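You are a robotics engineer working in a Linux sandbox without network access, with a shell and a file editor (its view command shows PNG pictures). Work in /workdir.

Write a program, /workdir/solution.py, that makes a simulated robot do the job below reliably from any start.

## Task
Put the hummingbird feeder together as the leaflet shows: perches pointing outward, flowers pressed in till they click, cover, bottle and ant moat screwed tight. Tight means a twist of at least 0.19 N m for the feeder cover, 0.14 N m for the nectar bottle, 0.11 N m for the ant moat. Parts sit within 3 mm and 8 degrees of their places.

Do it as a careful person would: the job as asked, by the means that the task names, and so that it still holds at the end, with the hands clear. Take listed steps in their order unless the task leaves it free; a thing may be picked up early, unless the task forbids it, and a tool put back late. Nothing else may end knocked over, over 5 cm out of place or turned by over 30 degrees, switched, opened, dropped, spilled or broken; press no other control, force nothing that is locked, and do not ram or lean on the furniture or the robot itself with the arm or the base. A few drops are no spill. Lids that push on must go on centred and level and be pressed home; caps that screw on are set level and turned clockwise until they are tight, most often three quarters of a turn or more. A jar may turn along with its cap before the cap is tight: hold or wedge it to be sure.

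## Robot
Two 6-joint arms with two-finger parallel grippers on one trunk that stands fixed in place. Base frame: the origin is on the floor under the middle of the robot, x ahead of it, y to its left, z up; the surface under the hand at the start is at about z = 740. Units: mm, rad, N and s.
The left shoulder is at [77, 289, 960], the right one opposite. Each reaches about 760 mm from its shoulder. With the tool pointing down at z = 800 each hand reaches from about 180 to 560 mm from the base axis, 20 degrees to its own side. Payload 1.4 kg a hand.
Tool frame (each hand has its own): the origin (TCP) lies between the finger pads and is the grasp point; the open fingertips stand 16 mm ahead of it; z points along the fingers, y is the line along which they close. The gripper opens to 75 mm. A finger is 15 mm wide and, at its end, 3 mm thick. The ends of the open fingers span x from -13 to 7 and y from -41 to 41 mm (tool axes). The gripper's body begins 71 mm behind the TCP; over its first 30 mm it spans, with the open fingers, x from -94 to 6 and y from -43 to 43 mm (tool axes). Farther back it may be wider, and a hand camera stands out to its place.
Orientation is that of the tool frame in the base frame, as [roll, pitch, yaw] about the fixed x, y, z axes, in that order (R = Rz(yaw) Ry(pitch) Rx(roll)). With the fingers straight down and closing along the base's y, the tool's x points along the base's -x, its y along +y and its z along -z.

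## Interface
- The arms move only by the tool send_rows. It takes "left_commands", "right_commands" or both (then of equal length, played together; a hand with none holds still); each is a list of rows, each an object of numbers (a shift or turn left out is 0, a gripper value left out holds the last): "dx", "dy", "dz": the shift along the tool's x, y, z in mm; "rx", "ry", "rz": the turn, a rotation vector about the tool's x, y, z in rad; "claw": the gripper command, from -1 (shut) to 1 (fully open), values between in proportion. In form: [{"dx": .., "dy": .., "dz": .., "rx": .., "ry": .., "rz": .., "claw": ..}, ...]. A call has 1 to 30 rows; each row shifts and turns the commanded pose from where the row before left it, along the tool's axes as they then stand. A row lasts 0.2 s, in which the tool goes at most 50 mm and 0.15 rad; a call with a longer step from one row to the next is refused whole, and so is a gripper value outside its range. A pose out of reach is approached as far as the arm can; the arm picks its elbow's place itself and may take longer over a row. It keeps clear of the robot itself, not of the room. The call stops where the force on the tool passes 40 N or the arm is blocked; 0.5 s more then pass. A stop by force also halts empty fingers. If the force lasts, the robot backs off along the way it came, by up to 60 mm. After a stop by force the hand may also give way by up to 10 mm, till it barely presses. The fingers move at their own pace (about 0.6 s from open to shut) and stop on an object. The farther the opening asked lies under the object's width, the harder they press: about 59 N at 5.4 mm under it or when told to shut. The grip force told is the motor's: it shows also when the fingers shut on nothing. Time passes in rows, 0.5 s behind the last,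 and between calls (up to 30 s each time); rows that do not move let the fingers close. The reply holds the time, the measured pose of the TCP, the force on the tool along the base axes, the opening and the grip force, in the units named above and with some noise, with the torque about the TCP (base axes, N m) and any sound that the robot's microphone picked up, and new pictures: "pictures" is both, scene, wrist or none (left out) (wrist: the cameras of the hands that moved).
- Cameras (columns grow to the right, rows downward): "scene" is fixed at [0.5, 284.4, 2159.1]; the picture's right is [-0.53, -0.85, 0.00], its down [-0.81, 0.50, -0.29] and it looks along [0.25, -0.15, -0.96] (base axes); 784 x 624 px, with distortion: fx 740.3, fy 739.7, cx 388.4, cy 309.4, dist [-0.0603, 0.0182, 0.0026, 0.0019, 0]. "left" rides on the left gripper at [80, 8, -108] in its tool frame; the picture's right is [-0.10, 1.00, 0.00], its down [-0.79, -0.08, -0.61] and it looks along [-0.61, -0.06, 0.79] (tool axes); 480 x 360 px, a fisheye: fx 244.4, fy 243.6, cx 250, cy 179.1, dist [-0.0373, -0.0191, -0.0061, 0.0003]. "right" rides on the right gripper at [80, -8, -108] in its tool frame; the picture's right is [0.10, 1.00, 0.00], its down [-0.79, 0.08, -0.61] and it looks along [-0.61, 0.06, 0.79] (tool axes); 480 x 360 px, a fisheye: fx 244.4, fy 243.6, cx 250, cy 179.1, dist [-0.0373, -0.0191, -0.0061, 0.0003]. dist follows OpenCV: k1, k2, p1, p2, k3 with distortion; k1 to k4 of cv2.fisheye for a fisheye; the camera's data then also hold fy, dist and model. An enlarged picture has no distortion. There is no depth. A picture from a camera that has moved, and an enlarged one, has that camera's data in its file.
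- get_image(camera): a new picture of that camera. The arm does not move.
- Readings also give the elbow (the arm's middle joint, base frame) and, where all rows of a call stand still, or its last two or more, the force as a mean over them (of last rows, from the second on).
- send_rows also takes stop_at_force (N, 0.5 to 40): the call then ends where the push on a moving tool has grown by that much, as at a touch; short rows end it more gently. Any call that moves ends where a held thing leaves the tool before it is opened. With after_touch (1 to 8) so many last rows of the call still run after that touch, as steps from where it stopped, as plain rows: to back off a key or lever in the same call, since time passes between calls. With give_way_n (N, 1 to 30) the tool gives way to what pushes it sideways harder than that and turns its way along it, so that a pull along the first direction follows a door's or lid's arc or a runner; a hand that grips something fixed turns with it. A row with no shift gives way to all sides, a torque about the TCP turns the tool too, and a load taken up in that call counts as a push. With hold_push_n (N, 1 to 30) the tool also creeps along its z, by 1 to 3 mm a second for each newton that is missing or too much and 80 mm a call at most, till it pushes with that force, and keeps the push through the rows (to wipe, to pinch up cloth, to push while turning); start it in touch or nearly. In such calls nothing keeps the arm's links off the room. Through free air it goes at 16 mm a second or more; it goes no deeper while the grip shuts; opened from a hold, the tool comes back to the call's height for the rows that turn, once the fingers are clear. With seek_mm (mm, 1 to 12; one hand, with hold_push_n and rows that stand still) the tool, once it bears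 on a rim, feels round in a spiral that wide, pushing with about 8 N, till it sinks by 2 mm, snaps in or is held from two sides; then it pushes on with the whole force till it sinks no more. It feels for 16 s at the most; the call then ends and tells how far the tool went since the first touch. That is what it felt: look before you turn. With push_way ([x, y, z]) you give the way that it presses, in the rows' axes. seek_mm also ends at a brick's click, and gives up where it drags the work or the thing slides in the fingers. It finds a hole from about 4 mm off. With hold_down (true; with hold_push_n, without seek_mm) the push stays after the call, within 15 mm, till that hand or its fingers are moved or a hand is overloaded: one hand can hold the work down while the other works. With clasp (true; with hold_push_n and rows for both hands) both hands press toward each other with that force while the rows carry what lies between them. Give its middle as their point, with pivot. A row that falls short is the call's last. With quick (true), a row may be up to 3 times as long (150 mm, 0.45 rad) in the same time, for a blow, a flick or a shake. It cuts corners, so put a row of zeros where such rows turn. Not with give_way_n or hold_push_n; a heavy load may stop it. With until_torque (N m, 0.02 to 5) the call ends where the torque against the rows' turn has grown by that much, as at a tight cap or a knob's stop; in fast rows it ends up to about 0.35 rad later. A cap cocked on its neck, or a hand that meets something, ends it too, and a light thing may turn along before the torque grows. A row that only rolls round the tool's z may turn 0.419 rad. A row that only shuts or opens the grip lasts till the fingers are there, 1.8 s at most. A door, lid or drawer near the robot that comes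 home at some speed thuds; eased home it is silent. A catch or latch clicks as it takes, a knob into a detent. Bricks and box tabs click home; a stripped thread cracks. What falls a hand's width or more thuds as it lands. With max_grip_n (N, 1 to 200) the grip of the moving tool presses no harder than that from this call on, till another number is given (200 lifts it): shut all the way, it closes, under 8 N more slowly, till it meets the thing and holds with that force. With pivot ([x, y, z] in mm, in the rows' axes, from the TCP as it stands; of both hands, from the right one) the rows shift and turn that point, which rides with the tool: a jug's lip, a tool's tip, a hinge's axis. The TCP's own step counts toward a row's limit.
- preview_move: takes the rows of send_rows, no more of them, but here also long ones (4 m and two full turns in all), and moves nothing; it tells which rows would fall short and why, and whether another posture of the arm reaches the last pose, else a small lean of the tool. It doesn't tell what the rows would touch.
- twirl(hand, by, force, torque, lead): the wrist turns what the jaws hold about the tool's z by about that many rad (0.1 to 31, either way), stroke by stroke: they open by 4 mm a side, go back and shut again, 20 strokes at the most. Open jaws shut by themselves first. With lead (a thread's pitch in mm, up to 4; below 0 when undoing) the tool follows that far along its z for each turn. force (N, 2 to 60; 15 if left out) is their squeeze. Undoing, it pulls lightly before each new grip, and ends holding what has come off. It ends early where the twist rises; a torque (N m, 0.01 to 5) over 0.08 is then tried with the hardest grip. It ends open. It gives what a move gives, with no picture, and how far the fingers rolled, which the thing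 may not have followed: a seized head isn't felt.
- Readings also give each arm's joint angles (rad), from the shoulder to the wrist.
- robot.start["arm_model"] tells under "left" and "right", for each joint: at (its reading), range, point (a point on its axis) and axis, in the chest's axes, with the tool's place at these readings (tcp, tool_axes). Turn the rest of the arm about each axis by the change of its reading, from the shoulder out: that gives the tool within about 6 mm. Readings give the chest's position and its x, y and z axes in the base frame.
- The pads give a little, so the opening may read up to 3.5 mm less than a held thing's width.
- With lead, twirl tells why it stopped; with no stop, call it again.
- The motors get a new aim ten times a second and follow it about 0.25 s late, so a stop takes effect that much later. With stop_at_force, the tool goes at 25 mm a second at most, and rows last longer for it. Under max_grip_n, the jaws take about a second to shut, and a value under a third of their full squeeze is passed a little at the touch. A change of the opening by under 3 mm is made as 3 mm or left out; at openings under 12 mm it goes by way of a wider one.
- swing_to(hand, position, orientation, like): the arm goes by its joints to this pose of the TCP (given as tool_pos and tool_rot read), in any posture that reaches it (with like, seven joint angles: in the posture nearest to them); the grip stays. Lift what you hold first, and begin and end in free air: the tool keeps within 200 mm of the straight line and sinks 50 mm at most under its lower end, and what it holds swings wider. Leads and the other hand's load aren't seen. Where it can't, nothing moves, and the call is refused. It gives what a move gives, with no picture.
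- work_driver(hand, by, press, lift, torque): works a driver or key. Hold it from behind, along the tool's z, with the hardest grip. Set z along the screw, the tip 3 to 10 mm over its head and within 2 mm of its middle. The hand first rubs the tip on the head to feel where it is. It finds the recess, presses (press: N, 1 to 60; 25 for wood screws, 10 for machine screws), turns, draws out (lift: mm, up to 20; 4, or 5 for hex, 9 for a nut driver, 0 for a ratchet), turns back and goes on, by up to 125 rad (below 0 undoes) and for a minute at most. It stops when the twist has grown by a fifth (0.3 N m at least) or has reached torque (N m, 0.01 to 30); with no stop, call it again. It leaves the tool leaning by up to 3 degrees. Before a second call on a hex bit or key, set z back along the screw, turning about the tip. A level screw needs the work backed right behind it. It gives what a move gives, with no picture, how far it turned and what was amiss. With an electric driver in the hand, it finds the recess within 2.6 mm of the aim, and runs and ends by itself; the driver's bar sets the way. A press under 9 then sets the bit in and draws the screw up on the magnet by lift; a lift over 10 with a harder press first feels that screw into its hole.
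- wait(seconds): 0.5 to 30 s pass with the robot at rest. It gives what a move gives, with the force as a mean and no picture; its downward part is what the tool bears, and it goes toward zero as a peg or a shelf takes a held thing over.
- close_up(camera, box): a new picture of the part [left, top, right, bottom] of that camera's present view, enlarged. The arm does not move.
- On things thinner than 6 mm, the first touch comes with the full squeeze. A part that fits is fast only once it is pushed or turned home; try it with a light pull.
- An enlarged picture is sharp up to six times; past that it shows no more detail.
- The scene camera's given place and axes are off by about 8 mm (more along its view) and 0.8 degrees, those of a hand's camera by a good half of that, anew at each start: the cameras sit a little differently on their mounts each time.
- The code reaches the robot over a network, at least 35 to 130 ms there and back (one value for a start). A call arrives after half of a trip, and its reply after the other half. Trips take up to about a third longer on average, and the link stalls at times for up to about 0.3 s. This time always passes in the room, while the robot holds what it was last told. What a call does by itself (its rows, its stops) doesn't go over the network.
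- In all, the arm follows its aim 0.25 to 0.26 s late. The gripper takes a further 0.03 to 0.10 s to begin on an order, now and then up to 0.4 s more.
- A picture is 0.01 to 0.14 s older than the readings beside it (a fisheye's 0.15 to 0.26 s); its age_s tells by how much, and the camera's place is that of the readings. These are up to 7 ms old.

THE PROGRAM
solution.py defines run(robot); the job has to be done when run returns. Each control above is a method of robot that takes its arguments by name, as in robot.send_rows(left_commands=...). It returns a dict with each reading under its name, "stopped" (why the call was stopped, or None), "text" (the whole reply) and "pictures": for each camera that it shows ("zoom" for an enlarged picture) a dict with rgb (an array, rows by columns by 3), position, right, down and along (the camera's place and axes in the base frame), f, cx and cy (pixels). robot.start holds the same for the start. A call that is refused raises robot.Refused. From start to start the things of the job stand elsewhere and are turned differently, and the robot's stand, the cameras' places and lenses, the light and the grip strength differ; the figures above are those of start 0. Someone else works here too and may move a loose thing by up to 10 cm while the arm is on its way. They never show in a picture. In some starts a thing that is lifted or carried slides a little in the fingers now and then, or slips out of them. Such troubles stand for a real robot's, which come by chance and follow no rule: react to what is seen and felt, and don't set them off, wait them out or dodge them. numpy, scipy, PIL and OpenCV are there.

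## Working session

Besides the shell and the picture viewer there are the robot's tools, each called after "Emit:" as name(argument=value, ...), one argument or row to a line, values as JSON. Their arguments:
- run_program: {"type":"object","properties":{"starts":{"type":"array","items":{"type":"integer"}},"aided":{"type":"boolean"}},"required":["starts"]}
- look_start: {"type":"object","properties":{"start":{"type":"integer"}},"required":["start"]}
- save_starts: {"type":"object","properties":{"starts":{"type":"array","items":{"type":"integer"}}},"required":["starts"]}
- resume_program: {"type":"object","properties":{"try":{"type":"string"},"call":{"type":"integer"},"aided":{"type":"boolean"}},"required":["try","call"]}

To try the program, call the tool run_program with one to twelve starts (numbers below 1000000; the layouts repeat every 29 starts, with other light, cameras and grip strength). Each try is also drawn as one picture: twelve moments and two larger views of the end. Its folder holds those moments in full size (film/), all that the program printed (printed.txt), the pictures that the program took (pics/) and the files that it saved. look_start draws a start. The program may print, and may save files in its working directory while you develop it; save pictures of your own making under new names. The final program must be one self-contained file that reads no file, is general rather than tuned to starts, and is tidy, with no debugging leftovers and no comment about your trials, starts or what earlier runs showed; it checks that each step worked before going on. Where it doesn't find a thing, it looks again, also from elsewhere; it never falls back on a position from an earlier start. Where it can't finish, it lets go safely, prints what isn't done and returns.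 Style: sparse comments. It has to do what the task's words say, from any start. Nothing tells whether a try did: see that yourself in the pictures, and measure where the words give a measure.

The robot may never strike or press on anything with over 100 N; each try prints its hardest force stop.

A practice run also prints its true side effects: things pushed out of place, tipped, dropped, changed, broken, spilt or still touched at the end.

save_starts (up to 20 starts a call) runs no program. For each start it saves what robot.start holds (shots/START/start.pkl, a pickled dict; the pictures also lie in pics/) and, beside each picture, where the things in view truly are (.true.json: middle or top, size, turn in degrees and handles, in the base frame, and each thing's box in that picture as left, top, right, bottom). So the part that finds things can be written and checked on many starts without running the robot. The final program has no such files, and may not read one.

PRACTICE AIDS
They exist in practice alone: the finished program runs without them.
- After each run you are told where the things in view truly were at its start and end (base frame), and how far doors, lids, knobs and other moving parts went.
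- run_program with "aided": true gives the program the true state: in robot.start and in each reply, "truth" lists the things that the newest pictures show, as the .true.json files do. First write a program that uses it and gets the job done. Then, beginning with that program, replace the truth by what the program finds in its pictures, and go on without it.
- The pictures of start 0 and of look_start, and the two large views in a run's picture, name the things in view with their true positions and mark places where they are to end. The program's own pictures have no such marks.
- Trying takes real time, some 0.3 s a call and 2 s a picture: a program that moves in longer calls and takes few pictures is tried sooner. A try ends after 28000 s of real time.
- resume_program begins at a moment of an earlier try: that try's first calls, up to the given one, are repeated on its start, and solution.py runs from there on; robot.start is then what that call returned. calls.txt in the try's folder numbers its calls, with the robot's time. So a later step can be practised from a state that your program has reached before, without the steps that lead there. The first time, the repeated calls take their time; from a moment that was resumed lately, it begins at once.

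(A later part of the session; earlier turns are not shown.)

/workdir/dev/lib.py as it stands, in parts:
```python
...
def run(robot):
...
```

```bash
cd /workdir/dev; cat src/f_room*
```

```text
# ---------------------------------------------------------------- the room

def turns(tilts, step, spins=(0,), top=360):
    return [turn(Z, yaw) @ turn(Y, lean) @ turn(Z, spin) for lean in tilts
            for yaw in (np.arange(0, top, step) if lean % 180 else [0]) for spin in spins]


FLAT = (BASIN, COVER, BOARD, BLOCK)
PERCH_REST = 27.0
LIKELY = {BASIN: turns([0], 0, range(0, 72, 6)), COVER: turns([0], 0, range(0, 72, 12)),
          BOARD: turns([0], 0, range(0, 180, 6)), BLOCK: turns([0], 0, range(0, 180, 9)),
          PERCH: [turn(Z, yaw) @ turn(Y, pitch) @ turn(X, roll) for yaw in range(0, 360, 10)
                  for pitch, roll in ((PERCH_REST, 0), (0, 0), (-16, 73), (-16, -73), (5, 180))],
          FLOWER: turns((0, 22, 45, 68, 90, 124, 150, 180), 20, (0, 24, 48)),
          BOTTLE: turns((0, 90), 5), MOAT: turns((0, 80, 100), 12, range(0, 180, 45))}
USUAL_TILT = {BASIN: 0, COVER: 0, BOARD: 0, BLOCK: 0, PERCH: PERCH_REST, FLOWER: 0, BOTTLE: 90, MOAT: 90}
ANY_WAY, ALL_ROUND = turns(range(0, 181, 20), 20, range(0, 360, 24)), turns([0], 0, range(0, 360, 6))
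AREAS = {BASIN: (3000, 24000), COVER: (3000, 20000), BOARD: (7000, 48000), BLOCK: (2000, 14000),
         PERCH: (110, 1500), FLOWER: (110, 1200), MOAT: (450, 3600), BOTTLE: (150, 9000)}
SLIDES = [(x, 0, z, 0, pitch, 0) for x, z in ((0, 0), (4, 0), (-4, 0), (0, 4), (0, -4)) for pitch in (-12, 0, 12)]
CHEST = Convex(box((0, 171), (-425, 425), (700, 880)))


class Room:
    """What is known of the things on the table, and how to look at them and move among them."""

    def __init__(self, robot):
        self.robot, self.estimate = robot, Estimate()
        self.arms = [Arm(robot, side, self.estimate) for side in SIDE]
        data = robot.start['pictures']['scene']
        self.scene = Camera(self.estimate, 'scene', data, None, given_pose(data), variance(6, 6, 12, 0.7, 0.7, 0.7))
        shapes = [BASIN, COVER, BOARD, BLOCK, BOTTLE, MOAT] + [PERCH] * 5 + [FLOWER] * 5
        self.things = [Thing(self.estimate, shape) for shape in shapes]
        self.footprints = []
        self.basin, self.cover, self.board, self.block, self.bottle, self.moat = self.things[:6]

    def known(self, *without):
        return [thing for thing in self.things if thing.known and self.root(thing).known and thing not in without]

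    def holder(self, thing):
        return next((arm for arm in self.arms if arm.load is thing), None)

    def other(self, arm):
        return self.arms[arm is self.arms[0]]

    # Pictures

    def snap(self, camera, box=None):
        if box is None:
            data = self.robot.get_image(camera=camera.name)['pictures'][camera.name]
        else:
            data = self.robot.close_up(camera=camera.name, box=box)['pictures']['zoom']
        return Picture(data, camera, camera.balance)

    def zoom(self, camera, points, margin):
        """An enlarged picture that shows these points with a margin around them."""
        lens, seen = camera.lens, moved(inverse(camera.pose()), points)
        pixels, rim_width = lens.pixels(seen), (30 * lens.fisheye, 0)
        low, high = np.clip([pixels.min(0), pixels.max(0)], 0, lens.size)
        side = np.clip((high - low).max() + 2 * margin * lens.focal[0] / norm(seen).mean(), lens.size[0] / 7, 300)
        corner = np.clip((low + high - side) / 2, rim_width, lens.size - rim_width - side)
        return self.snap(camera, [int(v) for v in (*corner, *(corner + side))])

    def around(self, camera, *without):
        view = inverse(camera.pose())
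        return ([(thing.shape, view @ thing.pose()) for thing in self.known(*without)]
                + [(gripper(arm.opening), view @ arm.pose()) for arm in self.arms])

    def find_fingers(self, arm):
        """Finds where the camera truly sits on its hand, from the open fingers in its picture."""
        shape = Shape('fingers', 'black', fingers(arm.opening, ((0, 3), (2, 4)), 0))
        roots = Shape('roots', 'black', fingers(arm.opening + 1, ((3, 5), (4, 7))))
        picture = self.zoom(arm.camera, moved(arm.pose(), shape.corners[shape.corners[:, 2] > -15]), 22)
        poses = [inverse(MOUNT[arm.side]) @ shift(x, y, z) for x in (-5, 5) for y in (-5, 5) for z in (-5, 5)]
        spread = variance(6, 6, 6, 0.2, 0.2, 0.2)
        best = max((Match(shape, picture, pose, spread, [(roots, pose)], 30) for pose in poses),
                   key=lambda match: match.merit)
        best = Match(shape, picture, frame(poses[0][:3, :3], best.pose[:3, 3]), spread, [(roots, best.pose)], 8)
        print('fingers', arm.side, round(best.score, 2), best.merit, untwist(inverse(best.pose) @ inverse(MOUNT[arm.side])))  # DEV
        if best.score > 0.7:
            arm.camera.local = inverse(best.pose)
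        return best.score > 0.7

    def doubt(self, thing, slack):
        """Covariance for a thing that may have been pushed by about slack."""
        if thing.shape in FLAT and thing.parent is None:
            return variance(slack, slack, 0, 0, 0, slack)
        return variance(slack, slack, slack, 2 * slack, 2 * slack, 2 * slack)

    def root(self, thing):
        return self.root(thing.parent) if isinstance(thing.parent, Thing) else thing

    def parts(self, thing):
        return [part for part in self.things if part is not thing and self.root(part) is thing]

    def accept(self, camera, thing, match):
        for slack in (0, 2, 10):
            self.estimate.loosen(self.root(thing), self.doubt(self.root(thing), slack))
            news, surprise = self.estimate.weigh(camera, thing, match)
            if surprise < 35:
                break
        self.last = surprise, slack, match.score, match.merit  # DEV
        self.estimate.update(*news)

    def track(self, picture, thing):
        """Refines a thing's pose from a picture: True if it shows about where expected, None if it may, else False."""
        pose, _, spread = self.estimate.expect(picture.camera, thing)
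        spread = 4 * spread + variance(1, 1, 1, 1, 1, 1)
        scale = picture.focal[0] / norm(pose[:3, 3])
        reach = np.clip(scale * np.sqrt(np.trace(spread[:3, :3])), 6, 26)
        others = self.around(picture.camera, thing)
        self.last = 'hidden' and 0  # DEV
        if pose[2, 3] < 30 or len(outline(thing.shape, pose, picture, others)[0]) < 22:
            return None
        match = Match(thing.shape, picture, pose, spread, others, reach)
        if self.holder(thing) and match.score < 0.78:
            hand, wide = pose @ inverse(thing.local), variance(3, 3, 3, 6, 6, 6)
            slid = max((Match(thing.shape, picture, hand @ twist(slide) @ thing.local, wide, others, 26) for slide in SLIDES),
                       key=lambda match: match.merit)
            match = slid if slid.score > match.score + 0.1 and slid.merit > match.merit + 6 else match
        self.last = match.score, match.merit  # DEV
        needed = 0.45 if self.holder(thing) else 0.55 if thing.parent else 0.65 if thing.shape.rings else 0.73
        if match.score < needed or match.hits < 22:
            return None if match.score > 0.42 else False
        self.accept(picture.camera, thing, match)
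        return True

    def recognise(self, picture, thing, place, ways=None):
        """The best match of a loose thing near a place, searched over the ways that it may lie."""
        shape, eye = thing.shape, picture.camera.pose()
        parts = self.parts(thing)
        whole = shape.carrying([(part.shape, inverse(thing.pose()) @ part.pose(), part.fitted) for part in parts])
        poses, others = [], self.around(picture.camera, thing, *parts)
        for way in ways or (ALL_ROUND if parts else LIKELY[shape]):
            pose = shape.resting(way, place)
            rise = (moved(pose, shape.centre)[2] - place[2]) / (eye[2, 3] - place[2])
            poses.append(inverse(eye) @ shift(*(rise * (eye[:3, 3] - place))[:2]) @ pose)
        poses = [pose for pose in poses if moved(pose, shape.centre)[2] > 40]
        if not poses:
            return None
        spread = variance(20, 20, 20, 2, 2, 10) if shape in FLAT else variance(20, 20, 20, 12, 12, 12)
        best = max(search(whole, picture, poses, spread, others),
                   key=lambda match: match.merit - 4 * (abs(tilt(eye @ match.pose) - USUAL_TILT[shape]) > 6))
        if (thing.known or parts) and best.score > 0.5:
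            pose = shape.nearest(best.pose, inverse(eye) @ thing.pose())
            alike = pose @ shape.symmetries[:None if parts else 1]
            matches = [Match(whole, picture, pose, spread, others, 3) for pose in alike]
            best = max(matches, key=lambda match: match.merit + 8 * (match is matches[0]))
        foot = moved(eye @ best.pose, shape.corners)[:, 2].min() - TABLE
        doubt = 12 + 0.04 * norm(best.pose[:3, 3])
        self.last = best.score, best.merit, foot  # DEV
        needed = 0.6 if parts else 0.65 if shape.rings else 0.75
        if best.score > needed and best.merit > 20 and -doubt < foot < doubt + 35 * (shape not in FLAT):
            return best

    def adopt(self, camera, thing, match):
        """Takes a match as the thing's pose, afresh unless it agrees with what was known."""
        pose = camera.pose() @ match.pose
        afresh = not thing.known or self.estimate.weigh(camera, thing, match)[1] > 60
        if afresh:
            if thing.shape in FLAT:
                self.lay(thing, pose, 50, 30)
            else:
                thing.hang(None, pose, variance(50, 50, 50, 30, 30, 30))
            thing.known = True
        self.accept(camera, thing, match)
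        if afresh and thing.shape not in FLAT:
            self.rest(thing, camera)

    def lay(self, thing, pose, slack, swing):
        thing.hang(None, shift(z=TABLE - pose[2, 3]) @ levelled(pose), variance(slack, slack, 0.2, 0.05, 0.05, swing))

    def turned(self, picture, thing):
        """Finds how a part has turned on its seat."""
        pose, others = inverse(picture.camera.pose()) @ thing.pose(), self.around(picture.camera, thing)
        best = max((Match(thing.shape, picture, pose @ turn(Z, angle), variance(1, 1, 2, 1, 1, 6), others, 14)
                    for angle in range(-36, 36, 8)), key=lambda match: match.merit)
        thing.local = thing.local @ turn(Z, untwist(inverse(pose) @ best.pose)[5])
        self.track(picture, thing)

    def rest(self, thing, camera):
        """A loose thing lies on the table, unless it is seen against something that could bear it."""
        eye, place = camera.pose()[:3, 3], thing.middle()
        height = place[2] - thing.corners()[:, 2].min()
        places = eye + np.outer((TABLE + height + np.array([0, 25]) - eye[2]) / (place - eye)[2], place - eye)
        for other in self.known():
            corners = moved(inverse(other.pose()), places) * (1, 1, 0) + (0, 0, 5)
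            if other.shape in FLAT and other.shape.pieces[0].distance(corners, 20) < 10:
                return self.estimate.ground(thing, TABLE + 10, 8)
        self.estimate.ground(thing, TABLE, 0.7)

    def spots(self, picture, thing):
        """Places where a wide picture has the thing's colour and nothing known accounts for it."""
        shape, eye = thing.shape, picture.camera.pose()
        taken = np.zeros(picture.size[::-1], np.uint8)
        for other, pose in self.around(picture.camera, thing):
            if other.colour == shape.colour:
                picture.paint(other.pieces, pose, taken)
        mask = picture.colour('ring' if shape.rings else shape.colour)[1].astype(np.uint8)
        mask &= 1 - cv2.dilate(taken, np.ones((9, 9)))
        if shape.rings:
            _, labels, stats, _ = cv2.connectedComponentsWithStats(mask)
            mask &= stats[labels, 2:4].max(-1) >= 12
            span = 45 * picture.focal[0] / (eye[2, 3] - TABLE)
            mask = cv2.morphologyEx(mask, cv2.MORPH_CLOSE, np.ones((int(span) | 1,) * 2))
        _, _, stats, centres = cv2.connectedComponentsWithStats(mask)
        places = []
        for area, centre in zip(stats[1:, cv2.CC_STAT_AREA], centres[1:]):
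            ray = eye[:3, :3] @ picture.ray(centre) if area > 12 else np.zeros(3)
            if ray[2] < -0.4:
                run = (TABLE + min(shape.centre[2], 28) + 4 - eye[2, 3]) / ray[2]
                if AREAS[shape][0] < area * (run / picture.focal[0]) ** 2 < AREAS[shape][1]:
                    places.append(eye[:3, 3] + run * ray)
        return places

    def reach_of(self, place):
        return min(norm(place[:2] - arm.shoulder[:2, 3]) for arm in self.arms)

    def discover(self, wide, things, wanted, limit=3):
        """Looks closely where a wide picture may show things; wanted rates places, and those below 1 are tried."""
        failed = []
        for thing in things:
            places = [place for place in self.spots(wide, thing) if wanted(place) < 1 and place[0] > 170
                      and not any(shape is thing.shape and norm(place - spot) < 8 for shape, spot in failed)]
            for place in sorted(places, key=wanted)[:limit]:
                picture = self.zoom(wide.camera, place[None], thing.shape.radius * 1.25 + 12)
                match = self.recognise(picture, thing, place)
                if not match and wide.camera.arm and thing.shape in (PERCH, FLOWER, MOAT):
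                    match = self.recognise(picture, thing, place, ANY_WAY)
                print('   discover', wide.camera.name, thing.shape.name, place.round(), np.round(self.last, 2), bool(match))  # DEV
                if match:
                    self.adopt(wide.camera, thing, match)
                    break
                failed.append((thing.shape, place))

    def scan(self, things, wanted):
        """Searches the view of the scene camera; the pale bottle shows only in enlarged tiles."""
        self.discover(self.snap(self.scene), [thing for thing in things if thing is not self.bottle], wanted)
        tiles = np.array([(x, y, TABLE + 40) for x in (370, 620) for y in (-500, -250, 0, 250, 500)], float)
        for place in sorted(tiles, key=lambda place: norm(place - (520, -250, TABLE))):
            if self.bottle in things and not self.bottle.known:
                self.discover(self.zoom(self.scene, place[None], 175), [self.bottle], wanted)

    def look(self, arm, thing, points=None, margin=6):
        """Takes a close picture of a thing, or of points near it, and refines its pose."""
        spread = self.estimate.expect(arm.camera, thing)[2]
        margin += min(50, 2 * np.sqrt(np.trace(spread[:3, :3])))
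        picture = self.zoom(arm.camera, thing.corners() if points is None else points, margin)
        seen = self.track(picture, thing)
        if thing is self.basin and self.cover.fitted:
            seen = max(seen, self.track(picture, self.cover), key=[None, False, True].index)
        if not seen and thing.parent is None:
            match = self.recognise(picture, thing, thing.middle())
            if match:
                self.adopt(arm.camera, thing, match)
                seen = True
        print('   look', self.robot.n, arm.side, thing.shape.name, seen, np.round(self.last, 2), thing.middle().round(1), tilt(thing.pose()).round(1))  # DEV
        return seen

    # Room to move

    def ground(self):
        """Axes and bounds of the rectangle around all places where things were found: that much is table."""
        yaw = np.degrees(np.arctan2(*self.board.pose()[1::-1, 0])) if self.board.known else 0
        axes = turn(Z, 45 - (yaw + 45) % 90)[:2, :2]
        points = np.vstack(self.footprints)[:, :2] @ axes.T
        return axes, points.min(0), points.max(0)

    def obstacles(self, arm, *without, parked=False):
        """Points on all that the arm may meet, balls that fill the other arm, and the x where the leaflet may stand."""
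        other = self.other(arm)
        pose = self.home(other) if parked else other.pose()
        things = [moved(thing.pose(), thing.shape.surface) for thing in self.known(arm.load, *without)]
        back = max([620] + [points[:, 0].max() for points in self.footprints])
        return np.vstack(things + [moved(pose, gripper(other.opening).surface)]), other.body(other.solve(pose)[0]), back

    def clearance(self, arm, pose, opening, obstacles, load=None, limit=25.0):
        """The least distance from the hand at a pose, and from a load (shape, pose in the hand), to anything."""
        points, balls, back = obstacles
        hand = gripper(opening)
        corners, body = moved(pose, hand.corners), arm.body(arm.solve(pose)[0])
        least = min(CHEST.distance(moved(pose, hand.surface), limit), corners[:, 2].min() - TABLE, body[:, 2].min() - 45 - TABLE,
                    (back + 35 + 0.2 * (corners[:, 2] - TABLE) - corners[:, 0]).min(),
                    norm(balls[:, None] - body).min() - 100, norm(balls[:, None] - corners).min() - 60)
        high = points[points[:, 2] > body[-12:, 2].min() - 45 - limit]
        least = min(least, norm(high[:, None] - body[-12:]).min(initial=np.inf) - 45)
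        for shape, place in [(hand, pose)] + ([(load[0], pose @ load[1])] if load else []):
            near = moved(inverse(place), points[np.square(points - moved(place, shape.centre)) @ np.ones(3) < (shape.radius + limit) ** 2])
            least = min([least] + [piece.distance(near, limit) for piece in shape.pieces])
        return least

    def raised(self, arm, pose, height):
        """A pose higher up, leaning or drawn in as far as the arm's reach demands."""
        inward = unit(arm.shoulder[:2, 3] - pose[:2, 3])
        for pull, lean in ((0, 0), (0, 8), (0, -8), (0.3, 0), (0, 16), (0, -16), (0.3, 16), (0.7, 0), (0.7, 25), (1.2, 0), (1.2, 35)):
            tipped = twist(np.array([0, 0, 0, -inward[1], inward[0], 0]) * lean) @ pose
            via = frame(tipped[:3, :3], pose[:3, 3] + (*(pull * height * inward), height))
            if arm.solve(via)[1] > 2:
                return via
        return self.raised(arm, pose, height - 20) if height > 20 else pose

    def route(self, arm, goal, opening):
        """Tool poses from here to a goal: the lowest of some arches that stays clear, or else a detour."""
        obstacles, start = self.obstacles(arm), arm.pose()
        load = (arm.load.shape, arm.load.local) if arm.load else None
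        width = max(opening, arm.opening)

        def room(pose):
            foot = moved(pose @ load[1], load[0].corners)[:, 2].min() - TABLE if load else np.inf
            return min(foot, self.clearance(arm, pose, width, obstacles, load))

        def detours():
            low, chance = min(start[2, 3], goal[2, 3]), np.random.default_rng(0)
            arches = []
            for height in (0, 25, 55, 90, 130, 180, 240, 300):
                arches.append([self.raised(arm, pose, max(0, low + height - pose[2, 3])) for pose in (start, goal)])
                yield arches[-1]
            for first, last in arches[::2]:
                yield first, self.home(arm), last
            for first, last in arches * 25:
                middle = arm.true_pose(arm.solve(np.array([first, last]))[0].mean(0) + chance.normal(0, 22, 6))
                if best[0] < -3 and arm.solve(middle)[1] > 4:
                    yield first, middle, last

        ends, best = (room(start), room(goal)), (-np.inf, None)
        for vias in detours():
            path = self.sweep(arm, [start, *vias, goal], 22.0 if load else 32.0)
            spare = np.inf
            for pose in path:
                needed = min(16, *(0.6 * min(end, 15) - 1 + 0.2 * gap(pose, place)[0]
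                                   for end, place in zip(ends, (start, goal))))
                spare = min(spare, room(pose) - needed)
                if spare < min(0, best[0]):
                    break
            if spare >= 0:
                return path
            best = max(best, (spare, path), key=lambda pair: pair[0])
        if best[0] < -8:
            raise Setback('no clear way was found')
        return best[1]

    def sweep(self, arm, poses, pace):
        """Steps through poses by the joints, slowing down at each."""
        path = []
        for a, b in zip(poses, poses[1:]):
            first, last = arm.solve(a)[0], arm.solve(b)[0]
            fine = arm.true_pose(np.linspace(first, last, 11))
            steps = np.array([gap(c, d) for c, d in zip(fine, fine[1:])]).max(0) * 10
            count = int(np.ceil(max(steps[0] / pace, steps[1] / 6.5) - 0.01))
            if count:
                strides = np.minimum(np.minimum(np.arange(count + 2), np.arange(count + 2)[::-1]), 2) + 1
                path += list(arm.true_pose(first + np.outer(np.cumsum(strides) / strides.sum(), last - first)))
        return path or poses[-1:]

    def travel(self, arm, goal, opening=None):
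        arm.go(self.route(arm, goal, arm.opening if opening is None else opening), opening)
        if gap(arm.pose(), goal)[0] > 8:
            arm.go(arm.straight(goal))

    def home(self, arm):
        return pointing_down((270, 470 * SIDE[arm.side], 985), 35 * SIDE[arm.side], 10)

    def viewpoints(self, arm, place, distances, floor=TABLE + 50):
        """Tool poses that show a place in the free part of the camera's picture."""
        heading = np.degrees(np.arctan2(*(place[:2] - arm.shoulder[:2, 3])[::-1]))
        sight = turn(X, 18)[:3, 2]
        poses = []
        for distance, yaw, lean, roll in itertools.product(distances, (-60, -30, 0, 30, 60), (-15, 0, 15, 30), (-40, 0, 40)):
            pose = pointing_down((0, 0, 0), heading + yaw, lean, roll)
            poses.append(shift(*(place - moved(pose @ arm.camera.local, distance * sight))) @ pose)
        poses = np.array(poses)
        return poses[(arm.solve(poses)[1] > 8) & (poses[:, 2, 3] > floor) & (poses[:, 0, 3] > 190)]
```

```bash
cd /workdir/dev; cat src/g_plan*; cat sm.py
```

```text
# ---------------------------------------------------------------- planning

class Grip:
    """A way to hold a shape: tool poses in its frame, one for each turn of it that makes no difference."""

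    def __init__(self, poses, width, opening, cost, kind):
        self.poses, self.width, self.opening, self.cost, self.kind = poses, width, opening, cost, kind


def grip_margin(shape, hold, width):
    """By how much the hand may be off before its pads miss the gripped faces or land on wider parts."""
    points = moved(inverse(hold), shape.surface)
    depth, wider = pad_depth(points), abs(points[:, 1]) > width / 2 + 1.3
    if min(piece.distance(points, 5) for piece in gripper(width + 2.5).pieces) < 0.3:
        return -np.inf
    near = ~wider & (depth > -3)
    bites = [depth[near & (out > out[near].max() - 0.4)].max() for out in (points[:, 1], -points[:, 1])]
    return min(min(bites) - 1, -depth[wider & (abs(points[:, 1]) < width / 2 + 10)].max(initial=-9))


def make_grips(shape, spins, *families):
    """Families give kind, frames whose y is the closing line, width, opening, pitches, depths and cost.

    Of the depths, the surest is kept, and the shallowest that will do: it leaves most room at the fingertips.
    """
    grips = []
    for kind, bases, width, opening, pitches, depths, cost in families:
        for base, pitch in itertools.product(bases, pitches):
            options = []
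            for rank, depth in enumerate(depths):
                holds = [base @ turn(Y, 180 - pitch) @ shift(x=aside, z=-depth) for aside in (1.5, -0.5, 3.5)]
                risks = [1.6 * max(2.4 - grip_margin(shape, hold, width), 0) ** 2 + 0.1 * i for i, hold in enumerate(holds)]
                if min(risks) < 5:
                    options.append(Grip(spins @ holds[np.argmin(risks)], width, opening, cost + 0.12 * rank + min(risks), kind))
            grips += dict.fromkeys(sorted(options, key=lambda grip: grip.cost)[:1] + options[-1:])
    return grips


def all_grips():
    round_spins, both = turn(Z, np.arange(0, 360, 20)), turn(Z, np.array([0, 180]))
    circle = range(-180, 180, 10)
    return {
        BASIN: make_grips(BASIN, BASIN.symmetries,
                          ('main', shift(77, 0, 9) @ both, 19.5, 40, range(-30, 51, 10), (10, 13), 0)),
        COVER: make_grips(COVER, round_spins, ('main', [shift(z=22)], 36, 56, range(-30, 51, 10), (9, 12), 0)),
        PERCH: make_grips(PERCH, np.eye(4)[None],
                          ('main', shift(2.5, 0, 7) @ both, 15.3, 31, circle, (11, 13.5), 0),
                          ('rod', [shift(23, 0, 7.75) @ turn(X, roll) @ end for roll in range(0, 360, 15) for end in both],
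                           5.3, 19, (-15, 0, 20, 40), (11,), 1.5),
                          ('ends', shift(2.5, 0, 7.75) @ both @ turn(Z, 90), 18.4, 34, (-70, -55, -40, -28, 28, 40, 55, 70), (20.8,), 3.0),
                          ('peg', shift(0, 0, 0.8) @ turn(X, np.array([-90, 90])), 25, 40, circle, (11,), 2.0)),
        FLOWER: make_grips(FLOWER, round_spins,
                           ('main', [shift(z=8.3)], 13.6, 29, circle, np.arange(10, 17.0), 0),
                           ('petals', [shift(z=1.2)], 26.5, 42, circle, (8, 10, 12), 1.2)),
        BOTTLE: make_grips(BOTTLE, round_spins,
                           ('main', [shift(z=95)], 55.4, 75, range(-150, 151, 10), (3,), 0),
                           ('main', [shift(z=72), shift(z=120)], 55.4, 75, range(-150, 151, 10), (3,), 0.4),
                           ('neck', [shift(z=11)], 26, 46, range(-150, 151, 10), (8,), 3.0)),
        MOAT: make_grips(MOAT, round_spins, ('main', [shift(z=24.5)], 44.2, 64, circle, (6, 10), 0)),
    }


# Poses in which a part may be set down between two grips, with their cost.
RESTS = {BASIN: [(way, 0) for way in turns([0], 0, (0, 24, 48))], COVER: [(np.eye(4), 0)],
         PERCH: [(way, 0) for way in turns([PERCH_REST], 30)],
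         FLOWER: [(np.eye(4), 0.3)] + [(way, 0) for way in turns([46, 124], 30)]
         + [(way, 1.0) for way in turns([60, 110], 30)],
         BOTTLE: [(way, 0) for way in turns([90], 20)],
         MOAT: [(np.eye(4), 0)] + [(way, 0) for way in turns([90], 30)] + [(way, 1.0) for way in turns([12], 30)]}
HANDLES = {PERCH: (2.5, 0, 7), FLOWER: (0, 0, 5.5), MOAT: (0, 0, 23)}
REGRIP = 5.0
FEEDER_RADIUS = 122.0


class Planner:
    def __init__(self, room):
        self.room, self.grips, self.reserved = room, all_grips(), None
        self.tried, self.shunned = None, []

    def shun(self):
        """Steers later plans away from the tool pose that was tried last."""
        self.shunned += [self.tried] * bool(self.tried)
        self.tried = None

    def failed(self, arm, poses):
        """How often an arm had a setback at poses much like these."""
        return sum(((poses[..., :3, :3] * tool[:3, :3]).sum((-1, -2)) > 2.8) & (norm(poses[..., :3, 3] - tool[:3, 3]) < 25)
                   for other, tool in self.shunned if other is arm)

    def free_places(self, *without):
        """Grid points over the part of the table that things have stood on, with the free radius at each."""
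        axes, low, high = self.room.ground()
        grid = np.stack(np.meshgrid(*(np.arange(a, b, 10) for a, b in zip(low, high))), -1).reshape(-1, 2)
        inside = np.minimum(grid - low, high - grid).min(1)
        points = np.vstack([moved(thing.pose(), thing.shape.surface) for thing in self.room.known(*without)])
        return grid @ axes, cKDTree(points[:, :2]).query(grid @ axes)[0], inside

    def spots(self, thing):
        places, free, inside = self.free_places(thing)
        size = norm(thing.shape.corners[:, :2] if thing.shape in FLAT else thing.shape.corners - thing.shape.centre).max()
        if self.reserved is not None:
            free = np.minimum(free, norm(places - self.reserved) - FEEDER_RADIUS)
        usable = (free > size + 12) & (inside > min(size, 45))
        reach = [norm(places - arm.shoulder[:2, 3]) for arm in self.room.arms]
        base = 3 * np.clip(size + 55 - free, 0, None) + 0.1 * norm(places - thing.middle()[:2]) + np.where(usable, 0, np.inf)
        wishes = [np.maximum(*reach), norm(places - thing.middle()[:2])]
        wishes += [abs(radius - best) for radius in reach for best in (400, 470)]
        chosen = []
        for wish in wishes:
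            cost = base + wish + sum(500 * (norm(places - spot) < 45) for spot in chosen)
            if np.isfinite(cost.min()):
                chosen.append(places[cost.argmin()])
        return chosen

    def rests(self, thing):
        return [(thing.shape.resting(way, spot), cost) for spot in self.spots(thing) for way, cost in RESTS[thing.shape]]

    def strain(self, arm, poses, opening, floor=TABLE):
        """How awkward tool poses are for an arm's joints, and a guess at their crowding from the surface below."""
        spare = arm.solve(poses)[1]
        lowest = (poses[..., 2, :3] @ gripper(opening).hull.T).min(-1) + poses[..., 2, 3] - floor
        lean = 180 - tilt(poses)
        cost = 9 / np.maximum(spare, 3) + (lean / 50) ** 2 + 2.5 * self.failed(arm, poses)
        return np.where((spare > 3) & (lowest > 1.5), cost, np.inf), 4 / np.clip(lowest, 1.5, 3.2)

    @staticmethod
    def slant(poses):
        """The cost of fitting a small part with a leaning hand, which skids, or with a flat view, which misleads."""
        view = np.degrees(np.arcsin(-poses[..., 2, :3] @ (-0.6, 0, 0.8)))
        return (np.clip(168 - tilt(poses), 0, None) / 10) ** 2 + (np.clip(48 - view, 0, None) / 11) ** 2

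    def crowding(self, arm, tool, opening, obstacles):
        """The cost of what stands near a grip and its approach."""
        if min(arm.solve(shift(z=25) @ tool)[1], arm.solve(tool @ shift(z=-45))[1]) < 1.5:
            return np.inf
        spare = np.inf
        for back in (0, 20, 45):
            spare = min(spare, self.room.clearance(arm, tool @ shift(z=-back), opening, obstacles))
            if spare < 1.0:
                return np.inf
        return 4.0 / spare

    def pinches(self, arm, thing):
        """Grips that take a part as it lies, however it may turn as the fingers close. They only serve to set it down."""
        handle, usual = moved(thing.pose(), HANDLES[thing.shape]), self.grips[thing.shape][0].poses
        heading = np.degrees(np.arctan2(*(handle - arm.shoulder[:3, 3])[1::-1]))
        choices = itertools.product((-40, 0, 40), (0, 15, 26, 34, 41, 47, 53), range(-112, 113, 16), (10, 14))
        tools = np.array([pointing_down(handle, heading + yaw, lean, roll) @ shift(x=1.5, z=-depth)
                          for yaw, lean, roll, depth in choices])
        for hold in inverse(thing.pose()) @ tools[self.strain(arm, tools, 0)[0] < np.inf]:
            points = moved(inverse(hold), thing.shape.surface)
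            points = points[pad_depth(points) > -1.5]
            first, second = (points[side > side.max() - 1].mean(0) for side in (points[:, 1], -points[:, 1]))
            width = np.ptp(points[:, 1])
            skew = norm((first - second)[::2]) / width
            if skew < 0.6 and pad_depth(np.array([first, second])).min() > 1.5:
                poses = usual @ inverse(usual[0]) @ hold @ shift(y=(first + second)[1] / 2)
                yield arm, Grip(poses, width, width + 14, 4 + 8 * skew + width / 6, 'rough')

    def drag(self, thing, way):
        """The best arm, grip and tool pose to shift a thing over the table."""
        options = []
        for arm, grip in itertools.product(self.room.arms, self.grips[thing.shape]):
            tools = thing.pose() @ grip.poses
            costs = self.strain(arm, np.array([tools, way @ tools]), grip.opening)[0].sum(0) + grip.cost
            options += [(cost, arm, grip, tool) for cost, tool in zip(costs, tools) if cost < np.inf]
        obstacles = {arm: self.room.obstacles(arm, thing, parked=True) for arm in self.room.arms}
        for _, arm, grip, tool in sorted(options, key=lambda option: option[0]):
            if self.crowding(arm, tool, grip.opening, obstacles[arm]) < 2:
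                return arm, grip, tool
        raise Setback(f'no way was found to shift the {thing.shape.name}')

    def plan(self, thing, goals):
        moves = self.cheapest(thing, goals)[1]
        if not moves:
            raise Setback(f'no way was found to take the {thing.shape.name} to its place')
        return moves

    def cheapest(self, thing, goals):
        """The cost and the chain of moves (arm, grip, tool pose to take it, tool pose to leave it, whether at a goal)."""
        holds = [(arm, grip) for arm in self.room.arms for grip in self.grips[thing.shape]]
        best = self.chain(thing, holds, [], goals)
        if best[0] > 2 * REGRIP + 2:
            best = min(best, self.chain(thing, holds, self.rests(thing), goals), key=lambda result: result[0])
        if best[0] > 2 * REGRIP + 12 and thing.shape in HANDLES and not thing.parent:
            holds += [hold for arm in self.room.arms for hold in self.pinches(arm, thing)]
            best = min(best, self.chain(thing, holds, self.rests(thing), goals), key=lambda result: result[0])
        return best

    def chain(self, thing, holds, rests, goals):
        holder = self.room.holder(thing)
        if holder:
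            used = holder.hold
            poses = used.poses @ inverse(used.poses[0]) @ inverse(thing.local)
            holds = holds + [(holder, Grip(poses, used.width, used.opening, used.cost, used.kind))]
        places = np.array([thing.pose()] + [pose for pose, _ in rests] + [pose for pose, _ in goals])
        tolls = np.array([0] + [cost for _, cost in rests + goals])
        first_goal = len(places) - len(goals)
        seats = (places[:, 2, :3] @ thing.shape.hull.T).min(1) + places[:, 2, 3] > TABLE + 2
        seats[:first_goal] = False
        floors = np.where(seats, np.minimum(places[:, 2, 3] - 1, TABLE + 35), TABLE)[:, None]
        costs, guesses = np.stack([self.strain(arm, places[:, None] @ grip.poses, grip.opening, floors) for arm, grip in holds], 2)
        costs += guesses + [[grip.cost / 2] for _, grip in holds]
        if thing.shape in (PERCH, FLOWER):
            costs[seats] += np.stack([self.slant(places[seats, None] @ grip.poses) for _, grip in holds], 1)
        costs[first_goal:, [grip.kind == 'rough' for _, grip in holds]] = np.inf
        if holder:
            costs[0] = np.inf
            costs[0, -1] = 0
        obstacles = {arm: self.room.obstacles(arm, thing, parked=True) for arm in self.room.arms}
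        checked, best = set(), costs.min(2)
        for _ in range(1500 if goals else 0):
            steps = self.shortest(best, tolls, first_goal, bool(holder))
            if steps is None:
                break
            total, steps = steps
            visits = [(place, hold, costs[place, hold].argmin()) for start, hold, end in steps for place in (start, end)]
            fresh = [visit for visit in visits[bool(holder):] if visit not in checked]
            if not fresh:
                tools = [places[place] @ holds[hold][1].poses[spin] for place, hold, spin in visits]
                return total, [(*holds[hold], tools[2 * i], tools[2 * i + 1], end >= first_goal)
                               for i, (_, hold, end) in enumerate(steps)]
            for place, hold, spin in fresh:
                arm, grip = holds[hold]
                checked.add((place, hold, spin))
                crowding = self.crowding(arm, places[place] @ grip.poses[spin], grip.opening, obstacles[arm])
                costs[place, hold, spin] += crowding - guesses[place, hold, spin]
                best[place, hold] = costs[place, hold].min()
        return np.inf, None

    @staticmethod
    def shortest(costs, tolls, first_goal, held):
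        """Cheapest run of (place, hold, place) from place 0 to a goal."""
        reached, layers, result = np.r_[0, np.full(len(costs) - 1, np.inf)], [], None
        for depth in range(4 if first_goal > 1 else 1):
            taking = reached[:first_goal, None] + costs[:first_goal]
            if held and depth:
                taking[:, -1] = np.inf
            leaving = taking.min(0) + costs
            reached = leaving.min(1) + tolls + REGRIP
            reached[0] = np.inf
            layers.append((taking.argmin(0), leaving.argmin(1)))
            end = first_goal + reached[first_goal:].argmin()
            if reached[end] < (result[0] if result else np.inf):
                result = reached[end], []
                for starts, holds in layers[::-1]:
                    result[1].insert(0, (starts[holds[end]], holds[end], end))
                    end = starts[holds[end]]
        return result
import sys,glob,re
runs=sorted(glob.glob('/workdir/runs/*'))
sel=runs[-int(sys.argv[1]):] if len(sys.argv[1])<3 else [r for r in runs if any(r.split('/')[-1].startswith(a) for a in sys.argv[1:])]
for d in sel:
    L=open(d+'/log.txt').read().split('\n'); out=[]
    for l in L:
        w=l.split()
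        if not w: continue
        if w[0]=='SETBACK': out.append('\n  !'+' '.join(w[1:]).replace('the ','')[:110]+';')
        elif w[0]=='plan': out.append(f"{w[2][0]}{l.count('main')+l.count('rod')+l.count('petals')+l.count('neck')}")
        elif w[0]=='CHECKPOINT': out.append(f'[{w[1]}]')
        elif w[0]=='stroke': out.append('s' if w[3]=='False' else 'S')
        elif w[0]=='tight': out.append('T'+re.findall(r'-?\d+\.?\d*',l)[3])
        elif w[0]=='down': out.append('v')
        elif w[0]=='pushed': out.append('*' if 'heard' in l else '.')
        elif w[0] in('Not','The') or 'Error' in l: out.append('\n  '+l[:200])
    print(d.split('/')[-1],' '.join(out).replace('v v','vv').replace('s s','ss').replace('s s','ss'))
```

```bash
cd /workdir/dev; cat > cur.py <<'EOF'
from exp import *
import lib
def main(robot): lib.run(robot)
EOF
python build.py; cat build.py; cat ev.py; cat ck.py; cat rec.py; df -h /workdir | tail -1; du -sh /workdir/runs
```

```text
import glob,sys
src='\n\n'.join(open(f).read() for f in sorted(glob.glob('/workdir/dev/src/*.py')))
open('/workdir/dev/lib.py','w').write(src)
final=''.join(l for l in src.splitlines(True) if not l.rstrip().endswith('# DEV'))
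open('/workdir/dev/final.py','w').write(final)
if 'final' in sys.argv: open('/workdir/solution.py','w').write(final)
if 'stub' in sys.argv: open('/workdir/solution.py','w').write(open('/workdir/dev/stub.py').read())
# events from the truth: things that jump while no hand is near; slips in the hand
import sys,numpy as np,glob
from rec import *
def events(run):
    L=load(folder(run)+'/rec.pkl'); known={}; out=[]
    try: off=int(open(folder(run)+'/offset').read())
    except Exception: off=0
    hands=None
    for n,(k,kw,r) in enumerate(L):
        T=r.get('truth') or []
        new=np.array([r[s+'_tool_pos'] for s in('left','right')]) if 'left_tool_pos' in r else hands
        for name in {t['name'] for t in T}:
            now=[np.array(t['centre']) for t in T if t['name']==name]; old=known.get(name)
            total=5 if name in('perch','feeding flower') else 1
            if len(now)<total and old is not None:
                continue
            if old is not None and len(old)==len(now):
                from scipy.optimize import linear_sum_assignment as lsa
                D=np.linalg.norm(np.array(old)[:,None]-np.array(now),axis=2)
                for i,j in zip(*lsa(D**.5)):
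                    dh=min(np.linalg.norm(new-now[j],axis=1).min(),np.linalg.norm(hands-old[i],axis=1).min())
                    held=max(np.linalg.norm(new-now[j],axis=1).min(),np.linalg.norm(hands-old[i],axis=1).min())<45
                    if D[i,j]>12 and not held: out.append(f"{n+off}:{name.split()[-1]} {old[i].astype(int).tolist()}>{now[j].astype(int).tolist()} d{D[i,j]:.0f} hand{dh:.0f}".replace(', ',','))
            known[name]=now
        hands=new
    return out
if __name__=='__main__':
    for run in sys.argv[1:]:
        E=events(run); seen={}
        for e in E: seen.setdefault(e.split(':')[0],[]).append(e)
        print(run); print('\n'.join('  '+v[0]+(f' +{len(v)-1}' if len(v)>1 else '') for v in seen.values()))
import pickle
def save(job,name=None):
    import lib
    class P(pickle.Pickler):
        def persistent_id(s,o):
            if o is job.robot: return 'robot'
            if o is job.planner.grips: return 'grips'
            if isinstance(o,lib.Shape): return o.name.upper()
    n=job.robot.n
    P(open(f'ck_{n}.pkl','wb')).dump(job); print('CHECKPOINT',n,name)
def restore(robot,path):
    import lib
    class U(pickle.Unpickler):
        def persistent_load(s,k): return robot if k=='robot' else None if k=='planner' else lib.all_grips() if k=='grips' else getattr(lib,k)
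    job=U(open(path,'rb')).load()
    if job.planner is None:
        job.planner=lib.Planner(job.room)
        for t in job.room.things: t.failures=0
        for arm in job.room.arms: arm.sounds=''
    if robot is not None: robot.n=int(path.split('_')[-1][:-4]); open('offset','w').write(str(robot.n))
    return job
import pickle, time, numpy as np, cv2
class Rec:
    def __init__(s,robot): s.robot=robot; s.start=robot.start; s.Refused=robot.Refused; s.n=0; s.f=open('rec.pkl','wb'); s.put('start',{},robot.start); s.truth=None
    def put(s,name,kw,r):
        r=dict(r)
        if 'pictures' in r and r['pictures']: r['pictures']={k:{**v,'rgb':cv2.imencode('.png',v['rgb'])[1]} for k,v in r['pictures'].items()}
        pickle.dump((name,kw,r),s.f); s.f.flush()
    def __getattr__(s,name):
        f=getattr(s.robot,name)
        def call(**kw):
            r=f(**kw); s.n+=1; s.put(name,kw,r)
            if r.get('truth'): s.truth=r['truth']
            return r
        return call
def load(path):
    out=[]; f=open(path,'rb')
    while True:
        try: n,kw,r=pickle.load(f)
        except EOFError: return out
        out.append((n,kw,r))
def dec(r):
    r=dict(r)
    if r.get('pictures'): r['pictures']={k:{**v,'rgb':cv2.imdecode(v['rgb'],-1)} for k,v in r['pictures'].items()}
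    return r
class Replay:
    class Refused(Exception): pass
    def __init__(s,path): s.log=load(path); s.start=dec(s.log[0][2]); s.n=0; s.truth=None
    def __getattr__(s,name):
        def call(**kw):
            s.n+=1
            if s.n>=len(s.log) or s.log[s.n][0]!=name: raise EOFError(f'diverged at {s.n}: {name}')
            return dec(s.log[s.n][2])
        return call
def folder(run):
    import os,glob
    d=f'/workdir/runs/{run}'
    return d if os.path.isdir(d) else sorted(glob.glob(d+'*'))[0]
/dev/vda        252G  4.5G   77G   6% /
3.0G	/workdir/runs
```

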